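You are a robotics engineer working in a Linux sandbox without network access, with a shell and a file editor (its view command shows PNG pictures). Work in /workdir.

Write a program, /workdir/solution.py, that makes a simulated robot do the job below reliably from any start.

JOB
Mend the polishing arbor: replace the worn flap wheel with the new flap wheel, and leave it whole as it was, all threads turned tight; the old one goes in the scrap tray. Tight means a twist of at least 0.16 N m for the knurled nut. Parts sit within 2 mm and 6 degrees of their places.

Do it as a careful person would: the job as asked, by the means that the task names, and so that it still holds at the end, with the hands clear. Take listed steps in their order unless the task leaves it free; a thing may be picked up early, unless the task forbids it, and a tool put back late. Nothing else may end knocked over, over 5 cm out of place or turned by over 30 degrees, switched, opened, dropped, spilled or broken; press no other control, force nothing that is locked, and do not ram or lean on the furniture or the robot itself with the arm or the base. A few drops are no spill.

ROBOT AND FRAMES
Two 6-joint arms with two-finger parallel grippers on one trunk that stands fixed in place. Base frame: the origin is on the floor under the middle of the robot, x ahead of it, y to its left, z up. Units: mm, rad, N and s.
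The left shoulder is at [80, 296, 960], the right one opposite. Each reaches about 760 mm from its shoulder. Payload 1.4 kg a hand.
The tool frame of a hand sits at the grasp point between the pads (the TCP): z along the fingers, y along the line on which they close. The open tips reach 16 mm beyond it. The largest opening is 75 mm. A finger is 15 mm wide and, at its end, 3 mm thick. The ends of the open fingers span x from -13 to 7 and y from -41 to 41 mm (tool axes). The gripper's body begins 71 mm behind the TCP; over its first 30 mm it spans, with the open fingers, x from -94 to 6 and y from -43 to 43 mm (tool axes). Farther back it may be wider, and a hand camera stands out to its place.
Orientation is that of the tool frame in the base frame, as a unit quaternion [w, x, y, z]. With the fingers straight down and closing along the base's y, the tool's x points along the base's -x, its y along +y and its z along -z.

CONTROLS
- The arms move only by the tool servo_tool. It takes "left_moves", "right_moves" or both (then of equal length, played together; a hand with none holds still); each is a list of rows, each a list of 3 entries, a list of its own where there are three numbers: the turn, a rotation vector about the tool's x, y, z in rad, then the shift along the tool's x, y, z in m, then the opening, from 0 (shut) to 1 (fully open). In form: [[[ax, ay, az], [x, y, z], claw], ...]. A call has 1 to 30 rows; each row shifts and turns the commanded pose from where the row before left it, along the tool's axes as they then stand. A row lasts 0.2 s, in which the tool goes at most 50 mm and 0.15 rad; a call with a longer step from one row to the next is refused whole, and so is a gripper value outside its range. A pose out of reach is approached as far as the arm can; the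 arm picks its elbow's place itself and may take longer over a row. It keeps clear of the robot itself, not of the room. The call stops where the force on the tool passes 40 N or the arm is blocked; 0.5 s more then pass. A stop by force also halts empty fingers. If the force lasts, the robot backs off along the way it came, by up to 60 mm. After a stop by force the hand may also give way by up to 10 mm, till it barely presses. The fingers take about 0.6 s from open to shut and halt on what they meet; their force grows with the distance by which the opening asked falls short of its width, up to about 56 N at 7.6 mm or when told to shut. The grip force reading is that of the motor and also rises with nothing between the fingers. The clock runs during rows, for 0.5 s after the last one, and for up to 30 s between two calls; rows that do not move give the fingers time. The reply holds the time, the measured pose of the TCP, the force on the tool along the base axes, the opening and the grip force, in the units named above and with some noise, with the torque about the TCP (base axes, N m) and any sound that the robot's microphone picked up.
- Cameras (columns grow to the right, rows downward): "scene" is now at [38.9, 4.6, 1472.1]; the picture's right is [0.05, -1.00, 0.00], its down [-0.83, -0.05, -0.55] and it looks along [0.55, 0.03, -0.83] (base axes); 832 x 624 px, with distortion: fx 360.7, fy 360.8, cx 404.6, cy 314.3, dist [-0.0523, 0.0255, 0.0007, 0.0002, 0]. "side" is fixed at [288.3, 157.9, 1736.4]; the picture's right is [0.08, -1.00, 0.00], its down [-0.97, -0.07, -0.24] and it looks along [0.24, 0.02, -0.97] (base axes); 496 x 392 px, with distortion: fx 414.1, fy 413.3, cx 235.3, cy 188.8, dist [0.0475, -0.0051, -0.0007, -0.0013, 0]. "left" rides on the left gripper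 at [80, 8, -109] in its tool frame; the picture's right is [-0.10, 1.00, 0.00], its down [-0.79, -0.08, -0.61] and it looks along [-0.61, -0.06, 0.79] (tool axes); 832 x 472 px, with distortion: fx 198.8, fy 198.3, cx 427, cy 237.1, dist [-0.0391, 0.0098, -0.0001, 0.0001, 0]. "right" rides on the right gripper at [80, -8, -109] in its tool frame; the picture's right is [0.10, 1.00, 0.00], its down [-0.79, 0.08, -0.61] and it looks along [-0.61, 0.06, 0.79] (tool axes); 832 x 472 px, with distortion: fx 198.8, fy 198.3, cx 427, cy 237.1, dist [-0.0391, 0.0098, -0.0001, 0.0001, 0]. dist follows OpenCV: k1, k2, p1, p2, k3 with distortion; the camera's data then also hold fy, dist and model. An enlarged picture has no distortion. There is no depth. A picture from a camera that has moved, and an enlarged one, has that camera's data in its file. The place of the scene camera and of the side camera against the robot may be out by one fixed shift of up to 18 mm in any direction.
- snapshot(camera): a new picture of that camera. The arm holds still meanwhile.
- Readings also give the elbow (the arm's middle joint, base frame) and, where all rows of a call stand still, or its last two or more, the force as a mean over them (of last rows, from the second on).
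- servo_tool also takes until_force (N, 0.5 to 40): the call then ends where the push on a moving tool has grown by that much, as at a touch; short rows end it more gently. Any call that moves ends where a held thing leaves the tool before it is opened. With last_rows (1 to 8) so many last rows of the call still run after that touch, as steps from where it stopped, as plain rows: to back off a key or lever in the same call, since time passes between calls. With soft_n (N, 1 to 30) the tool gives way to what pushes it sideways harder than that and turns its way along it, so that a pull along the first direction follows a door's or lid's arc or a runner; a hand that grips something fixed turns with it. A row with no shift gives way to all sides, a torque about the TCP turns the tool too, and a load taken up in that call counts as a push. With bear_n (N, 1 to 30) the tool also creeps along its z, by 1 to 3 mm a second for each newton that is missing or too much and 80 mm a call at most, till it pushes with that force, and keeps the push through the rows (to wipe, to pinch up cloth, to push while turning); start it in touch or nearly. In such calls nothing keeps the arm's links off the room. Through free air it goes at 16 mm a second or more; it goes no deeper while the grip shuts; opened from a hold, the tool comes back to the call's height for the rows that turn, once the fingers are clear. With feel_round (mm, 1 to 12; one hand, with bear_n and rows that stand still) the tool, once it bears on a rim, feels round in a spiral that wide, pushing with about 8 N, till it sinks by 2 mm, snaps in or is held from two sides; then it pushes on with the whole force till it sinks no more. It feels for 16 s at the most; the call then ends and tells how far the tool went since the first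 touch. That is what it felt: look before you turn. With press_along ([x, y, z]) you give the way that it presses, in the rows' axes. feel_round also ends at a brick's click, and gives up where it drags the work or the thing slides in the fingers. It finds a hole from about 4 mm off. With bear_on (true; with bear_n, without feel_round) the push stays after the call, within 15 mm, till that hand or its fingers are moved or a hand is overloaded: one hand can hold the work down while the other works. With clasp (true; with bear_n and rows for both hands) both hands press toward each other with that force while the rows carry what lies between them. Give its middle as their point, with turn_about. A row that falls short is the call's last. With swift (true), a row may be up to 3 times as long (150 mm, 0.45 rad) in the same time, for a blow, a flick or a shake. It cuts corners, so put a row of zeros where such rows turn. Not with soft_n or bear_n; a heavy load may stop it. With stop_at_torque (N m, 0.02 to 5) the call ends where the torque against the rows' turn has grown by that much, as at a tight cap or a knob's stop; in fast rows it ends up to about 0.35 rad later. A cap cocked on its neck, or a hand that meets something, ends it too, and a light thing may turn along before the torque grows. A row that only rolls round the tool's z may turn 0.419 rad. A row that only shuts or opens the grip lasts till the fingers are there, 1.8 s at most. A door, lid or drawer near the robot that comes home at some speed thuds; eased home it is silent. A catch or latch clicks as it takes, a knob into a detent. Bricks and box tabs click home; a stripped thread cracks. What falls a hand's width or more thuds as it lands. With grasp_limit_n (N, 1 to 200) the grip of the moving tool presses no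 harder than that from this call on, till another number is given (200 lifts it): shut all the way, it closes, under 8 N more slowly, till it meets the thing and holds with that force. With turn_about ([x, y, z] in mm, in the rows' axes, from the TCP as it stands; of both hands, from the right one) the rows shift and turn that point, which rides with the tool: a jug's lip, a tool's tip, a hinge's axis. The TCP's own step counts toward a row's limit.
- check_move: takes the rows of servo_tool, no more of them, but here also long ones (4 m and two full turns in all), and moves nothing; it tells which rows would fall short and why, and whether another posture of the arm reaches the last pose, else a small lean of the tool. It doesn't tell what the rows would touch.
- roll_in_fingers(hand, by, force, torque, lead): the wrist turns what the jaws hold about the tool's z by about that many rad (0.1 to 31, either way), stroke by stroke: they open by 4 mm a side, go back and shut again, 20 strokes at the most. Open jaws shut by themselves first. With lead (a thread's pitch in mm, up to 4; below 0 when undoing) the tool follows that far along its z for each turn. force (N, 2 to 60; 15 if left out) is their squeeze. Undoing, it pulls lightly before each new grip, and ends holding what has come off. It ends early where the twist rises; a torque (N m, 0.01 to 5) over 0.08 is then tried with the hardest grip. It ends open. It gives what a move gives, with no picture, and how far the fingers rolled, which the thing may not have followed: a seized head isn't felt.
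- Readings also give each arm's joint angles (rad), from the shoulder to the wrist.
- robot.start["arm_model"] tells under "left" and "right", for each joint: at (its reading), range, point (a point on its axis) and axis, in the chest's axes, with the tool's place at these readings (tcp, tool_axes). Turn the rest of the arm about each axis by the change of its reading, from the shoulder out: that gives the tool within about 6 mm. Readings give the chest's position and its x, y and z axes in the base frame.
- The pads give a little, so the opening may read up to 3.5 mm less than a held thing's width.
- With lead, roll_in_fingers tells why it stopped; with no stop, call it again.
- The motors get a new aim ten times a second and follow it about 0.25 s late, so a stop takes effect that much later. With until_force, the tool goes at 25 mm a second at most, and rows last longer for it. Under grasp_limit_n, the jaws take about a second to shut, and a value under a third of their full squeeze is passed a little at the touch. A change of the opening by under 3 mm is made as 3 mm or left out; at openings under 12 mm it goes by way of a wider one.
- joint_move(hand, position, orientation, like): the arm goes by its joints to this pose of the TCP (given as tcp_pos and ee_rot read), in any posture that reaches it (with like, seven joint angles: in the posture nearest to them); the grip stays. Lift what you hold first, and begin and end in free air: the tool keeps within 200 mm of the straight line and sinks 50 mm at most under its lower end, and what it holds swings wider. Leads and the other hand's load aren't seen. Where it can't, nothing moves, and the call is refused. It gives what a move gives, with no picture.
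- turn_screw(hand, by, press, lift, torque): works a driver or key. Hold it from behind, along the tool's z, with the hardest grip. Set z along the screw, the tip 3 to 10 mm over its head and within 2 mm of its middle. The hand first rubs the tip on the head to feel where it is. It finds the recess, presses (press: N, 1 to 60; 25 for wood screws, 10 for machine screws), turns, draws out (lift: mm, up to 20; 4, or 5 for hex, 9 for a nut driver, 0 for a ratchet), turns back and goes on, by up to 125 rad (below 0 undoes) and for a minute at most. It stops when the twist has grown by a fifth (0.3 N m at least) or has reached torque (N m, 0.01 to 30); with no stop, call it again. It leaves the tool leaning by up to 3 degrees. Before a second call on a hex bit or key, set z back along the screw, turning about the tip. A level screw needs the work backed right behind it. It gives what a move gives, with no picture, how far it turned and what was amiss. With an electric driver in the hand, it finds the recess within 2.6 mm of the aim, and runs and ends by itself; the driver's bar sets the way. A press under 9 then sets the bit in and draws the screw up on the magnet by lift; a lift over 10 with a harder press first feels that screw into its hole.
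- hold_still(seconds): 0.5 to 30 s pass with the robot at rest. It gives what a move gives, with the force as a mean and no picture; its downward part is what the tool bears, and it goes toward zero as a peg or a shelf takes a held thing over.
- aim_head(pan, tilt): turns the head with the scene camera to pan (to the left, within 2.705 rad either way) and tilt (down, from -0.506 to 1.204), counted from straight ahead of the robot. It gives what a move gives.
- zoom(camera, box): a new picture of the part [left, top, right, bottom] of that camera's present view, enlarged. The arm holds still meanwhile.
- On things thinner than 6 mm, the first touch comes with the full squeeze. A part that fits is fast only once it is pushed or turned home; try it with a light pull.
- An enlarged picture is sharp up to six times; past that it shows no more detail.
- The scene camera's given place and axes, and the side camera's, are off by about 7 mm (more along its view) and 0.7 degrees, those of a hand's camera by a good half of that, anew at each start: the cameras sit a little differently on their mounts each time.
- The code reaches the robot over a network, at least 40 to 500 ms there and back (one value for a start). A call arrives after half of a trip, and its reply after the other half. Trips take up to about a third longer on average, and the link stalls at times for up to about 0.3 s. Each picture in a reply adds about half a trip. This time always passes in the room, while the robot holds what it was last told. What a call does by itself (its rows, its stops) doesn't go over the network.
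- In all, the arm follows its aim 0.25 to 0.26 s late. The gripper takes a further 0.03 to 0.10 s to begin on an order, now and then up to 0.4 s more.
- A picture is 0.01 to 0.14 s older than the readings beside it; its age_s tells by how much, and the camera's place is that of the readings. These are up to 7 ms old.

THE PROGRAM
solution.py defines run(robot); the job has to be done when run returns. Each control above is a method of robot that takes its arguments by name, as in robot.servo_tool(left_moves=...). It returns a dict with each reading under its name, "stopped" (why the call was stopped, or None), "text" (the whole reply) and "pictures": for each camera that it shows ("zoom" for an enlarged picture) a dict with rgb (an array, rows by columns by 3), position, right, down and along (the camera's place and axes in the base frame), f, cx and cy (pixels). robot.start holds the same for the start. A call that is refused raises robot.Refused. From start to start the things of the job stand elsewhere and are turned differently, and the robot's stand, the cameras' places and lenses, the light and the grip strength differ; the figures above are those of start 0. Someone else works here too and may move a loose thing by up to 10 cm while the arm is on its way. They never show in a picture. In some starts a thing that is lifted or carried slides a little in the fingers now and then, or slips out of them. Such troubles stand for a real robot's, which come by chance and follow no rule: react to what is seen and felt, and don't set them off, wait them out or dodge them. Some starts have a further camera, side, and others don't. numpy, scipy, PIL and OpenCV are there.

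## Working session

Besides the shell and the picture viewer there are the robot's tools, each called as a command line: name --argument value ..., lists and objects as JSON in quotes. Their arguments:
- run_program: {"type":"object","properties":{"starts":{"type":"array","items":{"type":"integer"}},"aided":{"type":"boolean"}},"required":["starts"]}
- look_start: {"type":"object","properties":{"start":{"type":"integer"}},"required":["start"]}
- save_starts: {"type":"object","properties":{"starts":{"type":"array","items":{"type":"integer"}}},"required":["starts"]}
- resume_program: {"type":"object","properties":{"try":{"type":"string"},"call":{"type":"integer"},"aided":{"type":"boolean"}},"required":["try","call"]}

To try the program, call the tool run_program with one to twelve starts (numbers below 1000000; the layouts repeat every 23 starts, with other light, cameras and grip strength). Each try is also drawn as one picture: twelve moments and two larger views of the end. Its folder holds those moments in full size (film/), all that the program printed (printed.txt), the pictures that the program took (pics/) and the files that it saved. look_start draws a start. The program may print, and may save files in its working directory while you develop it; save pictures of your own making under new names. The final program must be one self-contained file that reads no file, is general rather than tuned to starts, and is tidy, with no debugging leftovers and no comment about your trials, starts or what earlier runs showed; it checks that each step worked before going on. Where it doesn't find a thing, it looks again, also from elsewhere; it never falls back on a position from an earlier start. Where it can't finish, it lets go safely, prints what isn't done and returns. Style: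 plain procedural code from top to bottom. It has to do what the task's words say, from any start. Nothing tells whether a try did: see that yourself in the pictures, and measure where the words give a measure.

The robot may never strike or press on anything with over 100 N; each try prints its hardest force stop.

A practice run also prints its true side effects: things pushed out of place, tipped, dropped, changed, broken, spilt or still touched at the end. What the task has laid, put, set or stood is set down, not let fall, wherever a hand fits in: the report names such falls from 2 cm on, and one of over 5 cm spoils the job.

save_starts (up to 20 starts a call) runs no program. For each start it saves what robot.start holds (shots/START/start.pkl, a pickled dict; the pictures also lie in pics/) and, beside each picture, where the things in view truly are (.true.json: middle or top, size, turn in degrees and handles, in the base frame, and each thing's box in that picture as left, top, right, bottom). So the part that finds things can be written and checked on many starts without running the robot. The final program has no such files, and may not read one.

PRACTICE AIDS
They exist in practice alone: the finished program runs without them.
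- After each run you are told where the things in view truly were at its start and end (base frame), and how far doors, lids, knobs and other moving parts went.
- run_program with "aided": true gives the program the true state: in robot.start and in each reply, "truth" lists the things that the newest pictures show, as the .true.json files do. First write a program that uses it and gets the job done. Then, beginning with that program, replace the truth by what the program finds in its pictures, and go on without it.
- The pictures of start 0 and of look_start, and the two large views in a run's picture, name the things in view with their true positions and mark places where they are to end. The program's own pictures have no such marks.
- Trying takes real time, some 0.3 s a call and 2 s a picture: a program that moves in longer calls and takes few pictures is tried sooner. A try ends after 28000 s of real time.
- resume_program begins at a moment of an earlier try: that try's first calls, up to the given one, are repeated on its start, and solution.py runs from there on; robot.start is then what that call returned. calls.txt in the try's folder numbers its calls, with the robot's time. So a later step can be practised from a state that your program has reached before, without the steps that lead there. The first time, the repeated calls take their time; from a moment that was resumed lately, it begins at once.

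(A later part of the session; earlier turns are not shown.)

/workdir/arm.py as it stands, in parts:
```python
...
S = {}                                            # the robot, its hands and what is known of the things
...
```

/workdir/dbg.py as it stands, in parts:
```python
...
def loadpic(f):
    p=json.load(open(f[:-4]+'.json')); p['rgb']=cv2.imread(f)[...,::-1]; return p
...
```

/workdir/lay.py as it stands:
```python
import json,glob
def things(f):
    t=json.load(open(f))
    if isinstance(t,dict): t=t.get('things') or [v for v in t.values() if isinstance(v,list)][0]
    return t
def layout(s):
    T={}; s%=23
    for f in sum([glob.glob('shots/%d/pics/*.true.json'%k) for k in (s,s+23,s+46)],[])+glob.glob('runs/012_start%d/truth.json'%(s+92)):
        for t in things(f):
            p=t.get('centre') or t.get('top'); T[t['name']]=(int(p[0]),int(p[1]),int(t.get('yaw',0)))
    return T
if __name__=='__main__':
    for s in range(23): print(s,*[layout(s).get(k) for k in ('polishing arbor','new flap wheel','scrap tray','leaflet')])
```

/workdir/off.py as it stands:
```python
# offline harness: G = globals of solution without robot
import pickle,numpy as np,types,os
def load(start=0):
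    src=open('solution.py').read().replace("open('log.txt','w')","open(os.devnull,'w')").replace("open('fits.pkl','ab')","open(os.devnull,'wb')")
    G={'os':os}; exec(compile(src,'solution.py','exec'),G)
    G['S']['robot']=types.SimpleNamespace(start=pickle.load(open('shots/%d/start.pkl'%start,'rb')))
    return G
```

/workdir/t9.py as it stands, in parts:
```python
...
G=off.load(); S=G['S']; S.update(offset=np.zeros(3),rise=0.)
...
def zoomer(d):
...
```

View /workdir/v/a.png

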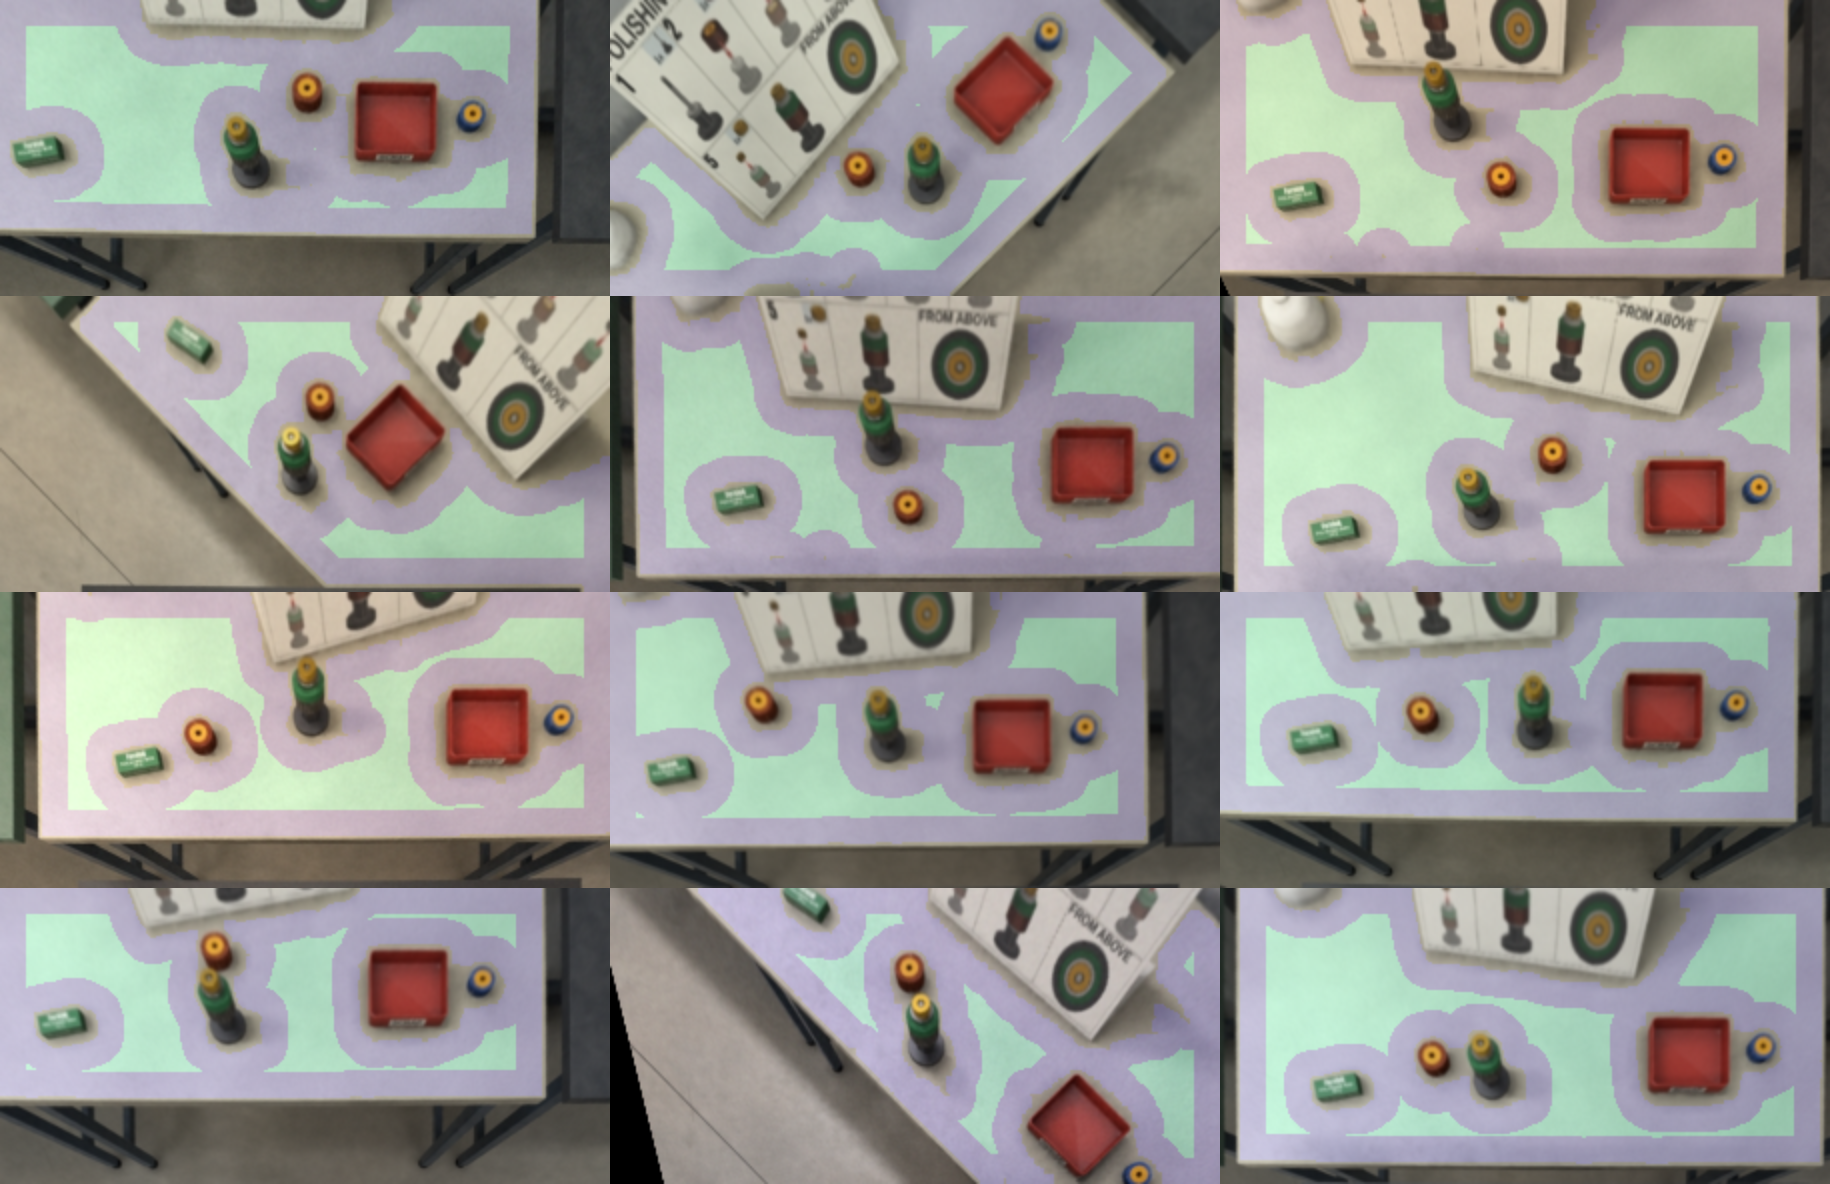

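```bash
cd /workdir; cat > t10.py <<'E'
exec(open('t9.py').read().split('for s in range(92')[0])
def pr(*a):
    if a[0]=='spot' and a[-1]>0.2 and a[-2]>0.3: print('    ',CUR,*[round(float(x),2) if isinstance(x,(float,np.floating)) else x for x in a[1:]])
for s in list(range(92,104))+['017_start5','017_start9']:
    d='runs/012_start%d/'%s if type(s)==int else 'runs/%s/'%s; G['enlarge']=zoomer(d); G['note']=lambda *a:0
    W=G['scene_view'](loadpic(sorted(glob.glob(d+'pics/*scene.png'))[-1]))
    model=G['arbor_model'](['worn wheel','fleece wheel','flange','nut']*(type(s)==int))
    G['note']=pr; CUR=(s,'arbor')
    if type(s)==int: G['note']=lambda *a:0
    a=S['arbor']=G['spot_thing'](W,model); sol=G['solids_of'](model,a,G['UP']);G['note']=pr
    for n in ('nut','flange','fleece wheel','worn wheel'): CUR=(s,n); G['spot_thing'](W,G['PARTS'][n],sol)
E
python3 t10.py | sed 's/  */ /g'
```

```text
 (92, 'flange') [756. 304. 740.] 0.51 -> [740.88 298.7 753.82] 0.59 0.5
 (92, 'fleece wheel') [484. 560. 740.] 0.28 -> [496.19 573.62 723.4 ] 0.46 0.28
 (93, 'nut') [664. 168. 740.] 0.29 -> [640.69 165.71 758.39] 0.56 0.26
 (93, 'flange') [540. 608. 740.] 0.66 -> [528.03 594.55 752.32] 0.32 0.52
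 (94, 'nut') [724. 60. 740.] 0.33 -> [701.99 57.29 754.84] 0.52 0.2
 (94, 'flange') [772. 572. 740.] 0.56 -> [777.25 570.8 743.07] 0.52 0.55
 (94, 'fleece wheel') [392. 480. 740.] 0.25 -> [402.83 495.85 722.94] 0.35 0.27
 (95, 'nut') [ 540. -368. 740.] 0.34 -> [ 522.91 -356.56 754.92] 0.51 0.29
 (95, 'nut') [576. 0. 740.] 0.25 -> [564.85 3.7 759.14] 0.36 0.22
 (95, 'flange') [ 712. -388. 740.] 0.47 -> [ 731.2 -403.41 730.82] 0.52 0.44
 (95, 'worn wheel') [ 480. -484. 740.] 0.4 -> [ 476.8 -472.52 759.29] 0.33 0.37
 (96, 'nut') [640. -40. 740.] 0.3 -> [615.47 -41.52 760.6 ] 0.34 0.2
 (96, 'flange') [760. 480. 740.] 0.57 -> [777.9 480.39 728.93] 0.55 0.54
 (96, 'fleece wheel') [380. 380. 740.] 0.27 -> [387.8 392.7 719.93] 0.37 0.29
 (97, 'nut') [ 640. -196. 740.] 0.31 -> [ 621.58 -192.86 756.35] 0.5 0.2
 (97, 'flange') [748. 460. 740.] 0.53 -> [742.22 447.98 756.24] 0.32 0.44
 (97, 'fleece wheel') [316. 408. 740.] 0.24 -> [325.05 420.01 722.07] 0.34 0.27
 (98, 'nut') [648. 44. 740.] 0.34 -> [629.84 41.94 749.9 ] 0.36 0.28
 (98, 'flange') [ 736. -172. 740.] 0.49 -> [ 729.31 -157.78 758.06] 0.41 0.42
 (98, 'flange') [ 768. -272. 740.] 0.47 -> [ 757.39 -263.91 763.07] 0.4 0.42
 (99, 'nut') [736. 24. 740.] 0.28 -> [715.89 22.27 754.33] 0.54 0.25
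 (99, 'flange') [788. 600. 740.] 0.54 -> [805.96 610.6 730.03] 0.4 0.54
 (99, 'flange') [648. 292. 740.] 0.51 -> [644.07 295.07 739.76] 0.31 0.47
 (99, 'fleece wheel') [420. 512. 740.] 0.24 -> [435.03 530.95 723.98] 0.31 0.29
 (100, 'nut') [612. 28. 740.] 0.35 -> [613.51 30.29 716.67] 1.0 0.41
 (100, 'fleece wheel') [492. 448. 740.] 0.25 -> [500.72 460.49 719.78] 0.36 0.32
 (101, 'nut') [616. 244. 740.] 0.32 -> [618.58 243.53 717.32] 1.0 0.42
 (101, 'flange') [788. -24. 740.] 0.44 -> [780.16 -21.62 763.51] 0.32 0.39
 (101, 'flange') [780. 8. 740.] 0.44 -> [789.74 18.63 720.99] 0.31 0.41
 (101, 'fleece wheel') [508. 512. 740.] 0.25 -> [521.18 524.59 726.39] 0.34 0.32
 (102, 'nut') [ 600. -280. 740.] 0.33 -> [ 583.41 -269.57 756.3 ] 0.51 0.22
 (102, 'flange') [ 780. -540. 740.] 0.52 -> [ 762.57 -533.45 748.88] 0.41 0.5
 (102, 'flange') [ 700. -376. 740.] 0.48 -> [ 690.51 -372.33 755.66] 0.47 0.45
 (102, 'flange') [ 784. -272. 740.] 0.47 -> [ 772.01 -274.32 759.34] 0.4 0.46
 (102, 'fleece wheel') [744. 252. 740.] 0.2 -> [761.1 257.37 727.44] 0.44 0.24
 (103, 'nut') [488. 140. 740.] 0.33 -> [487. 139.5 717.4] 0.94 0.39
 (103, 'flange') [676. 192. 740.] 0.5 -> [686.8 197.52 724.53] 0.56 0.47
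 (103, 'fleece wheel') [380. 400. 740.] 0.23 -> [394.92 411.26 723.9 ] 0.3 0.28
 ('017_start5', 'arbor') [364. 120. 740.] 0.93 -> [365.33 122.71 732.77] 0.94 0.91
 ('017_start5', 'nut') [312. 220. 740.] 0.59 -> [310.19 221.75 734.72] 1.0 0.79
 ('017_start5', 'flange') [364. 4. 740.] 0.96 -> [362.15 3.93 740.2 ] 0.8 0.99
 ('017_start5', 'fleece wheel') [280. 44. 740.] 0.77 -> [278.09 43.24 737.08] 0.9 0.82
 ('017_start5', 'worn wheel') [400. 236. 740.] 0.84 -> [410.71 244.71 720.69] 0.83 0.85
 ('017_start9', 'arbor') [524. 200. 740.] 0.9 -> [523.97 199.89 737.7 ] 0.96 0.91
 ('017_start9', 'nut') [468. 296. 740.] 0.67 -> [466.26 297.83 740.78] 0.96 0.82
 ('017_start9', 'flange') [444. 112. 740.] 0.95 -> [441.51 110.54 742.13] 0.76 0.98
 ('017_start9', 'fleece wheel') [564. 96. 740.] 0.73 -> [561.12 93.34 740.9 ] 0.9 0.86
 ('017_start9', 'worn wheel') [564. 324. 740.] 0.78 -> [573.56 327.53 727.09] 0.77 0.83
```

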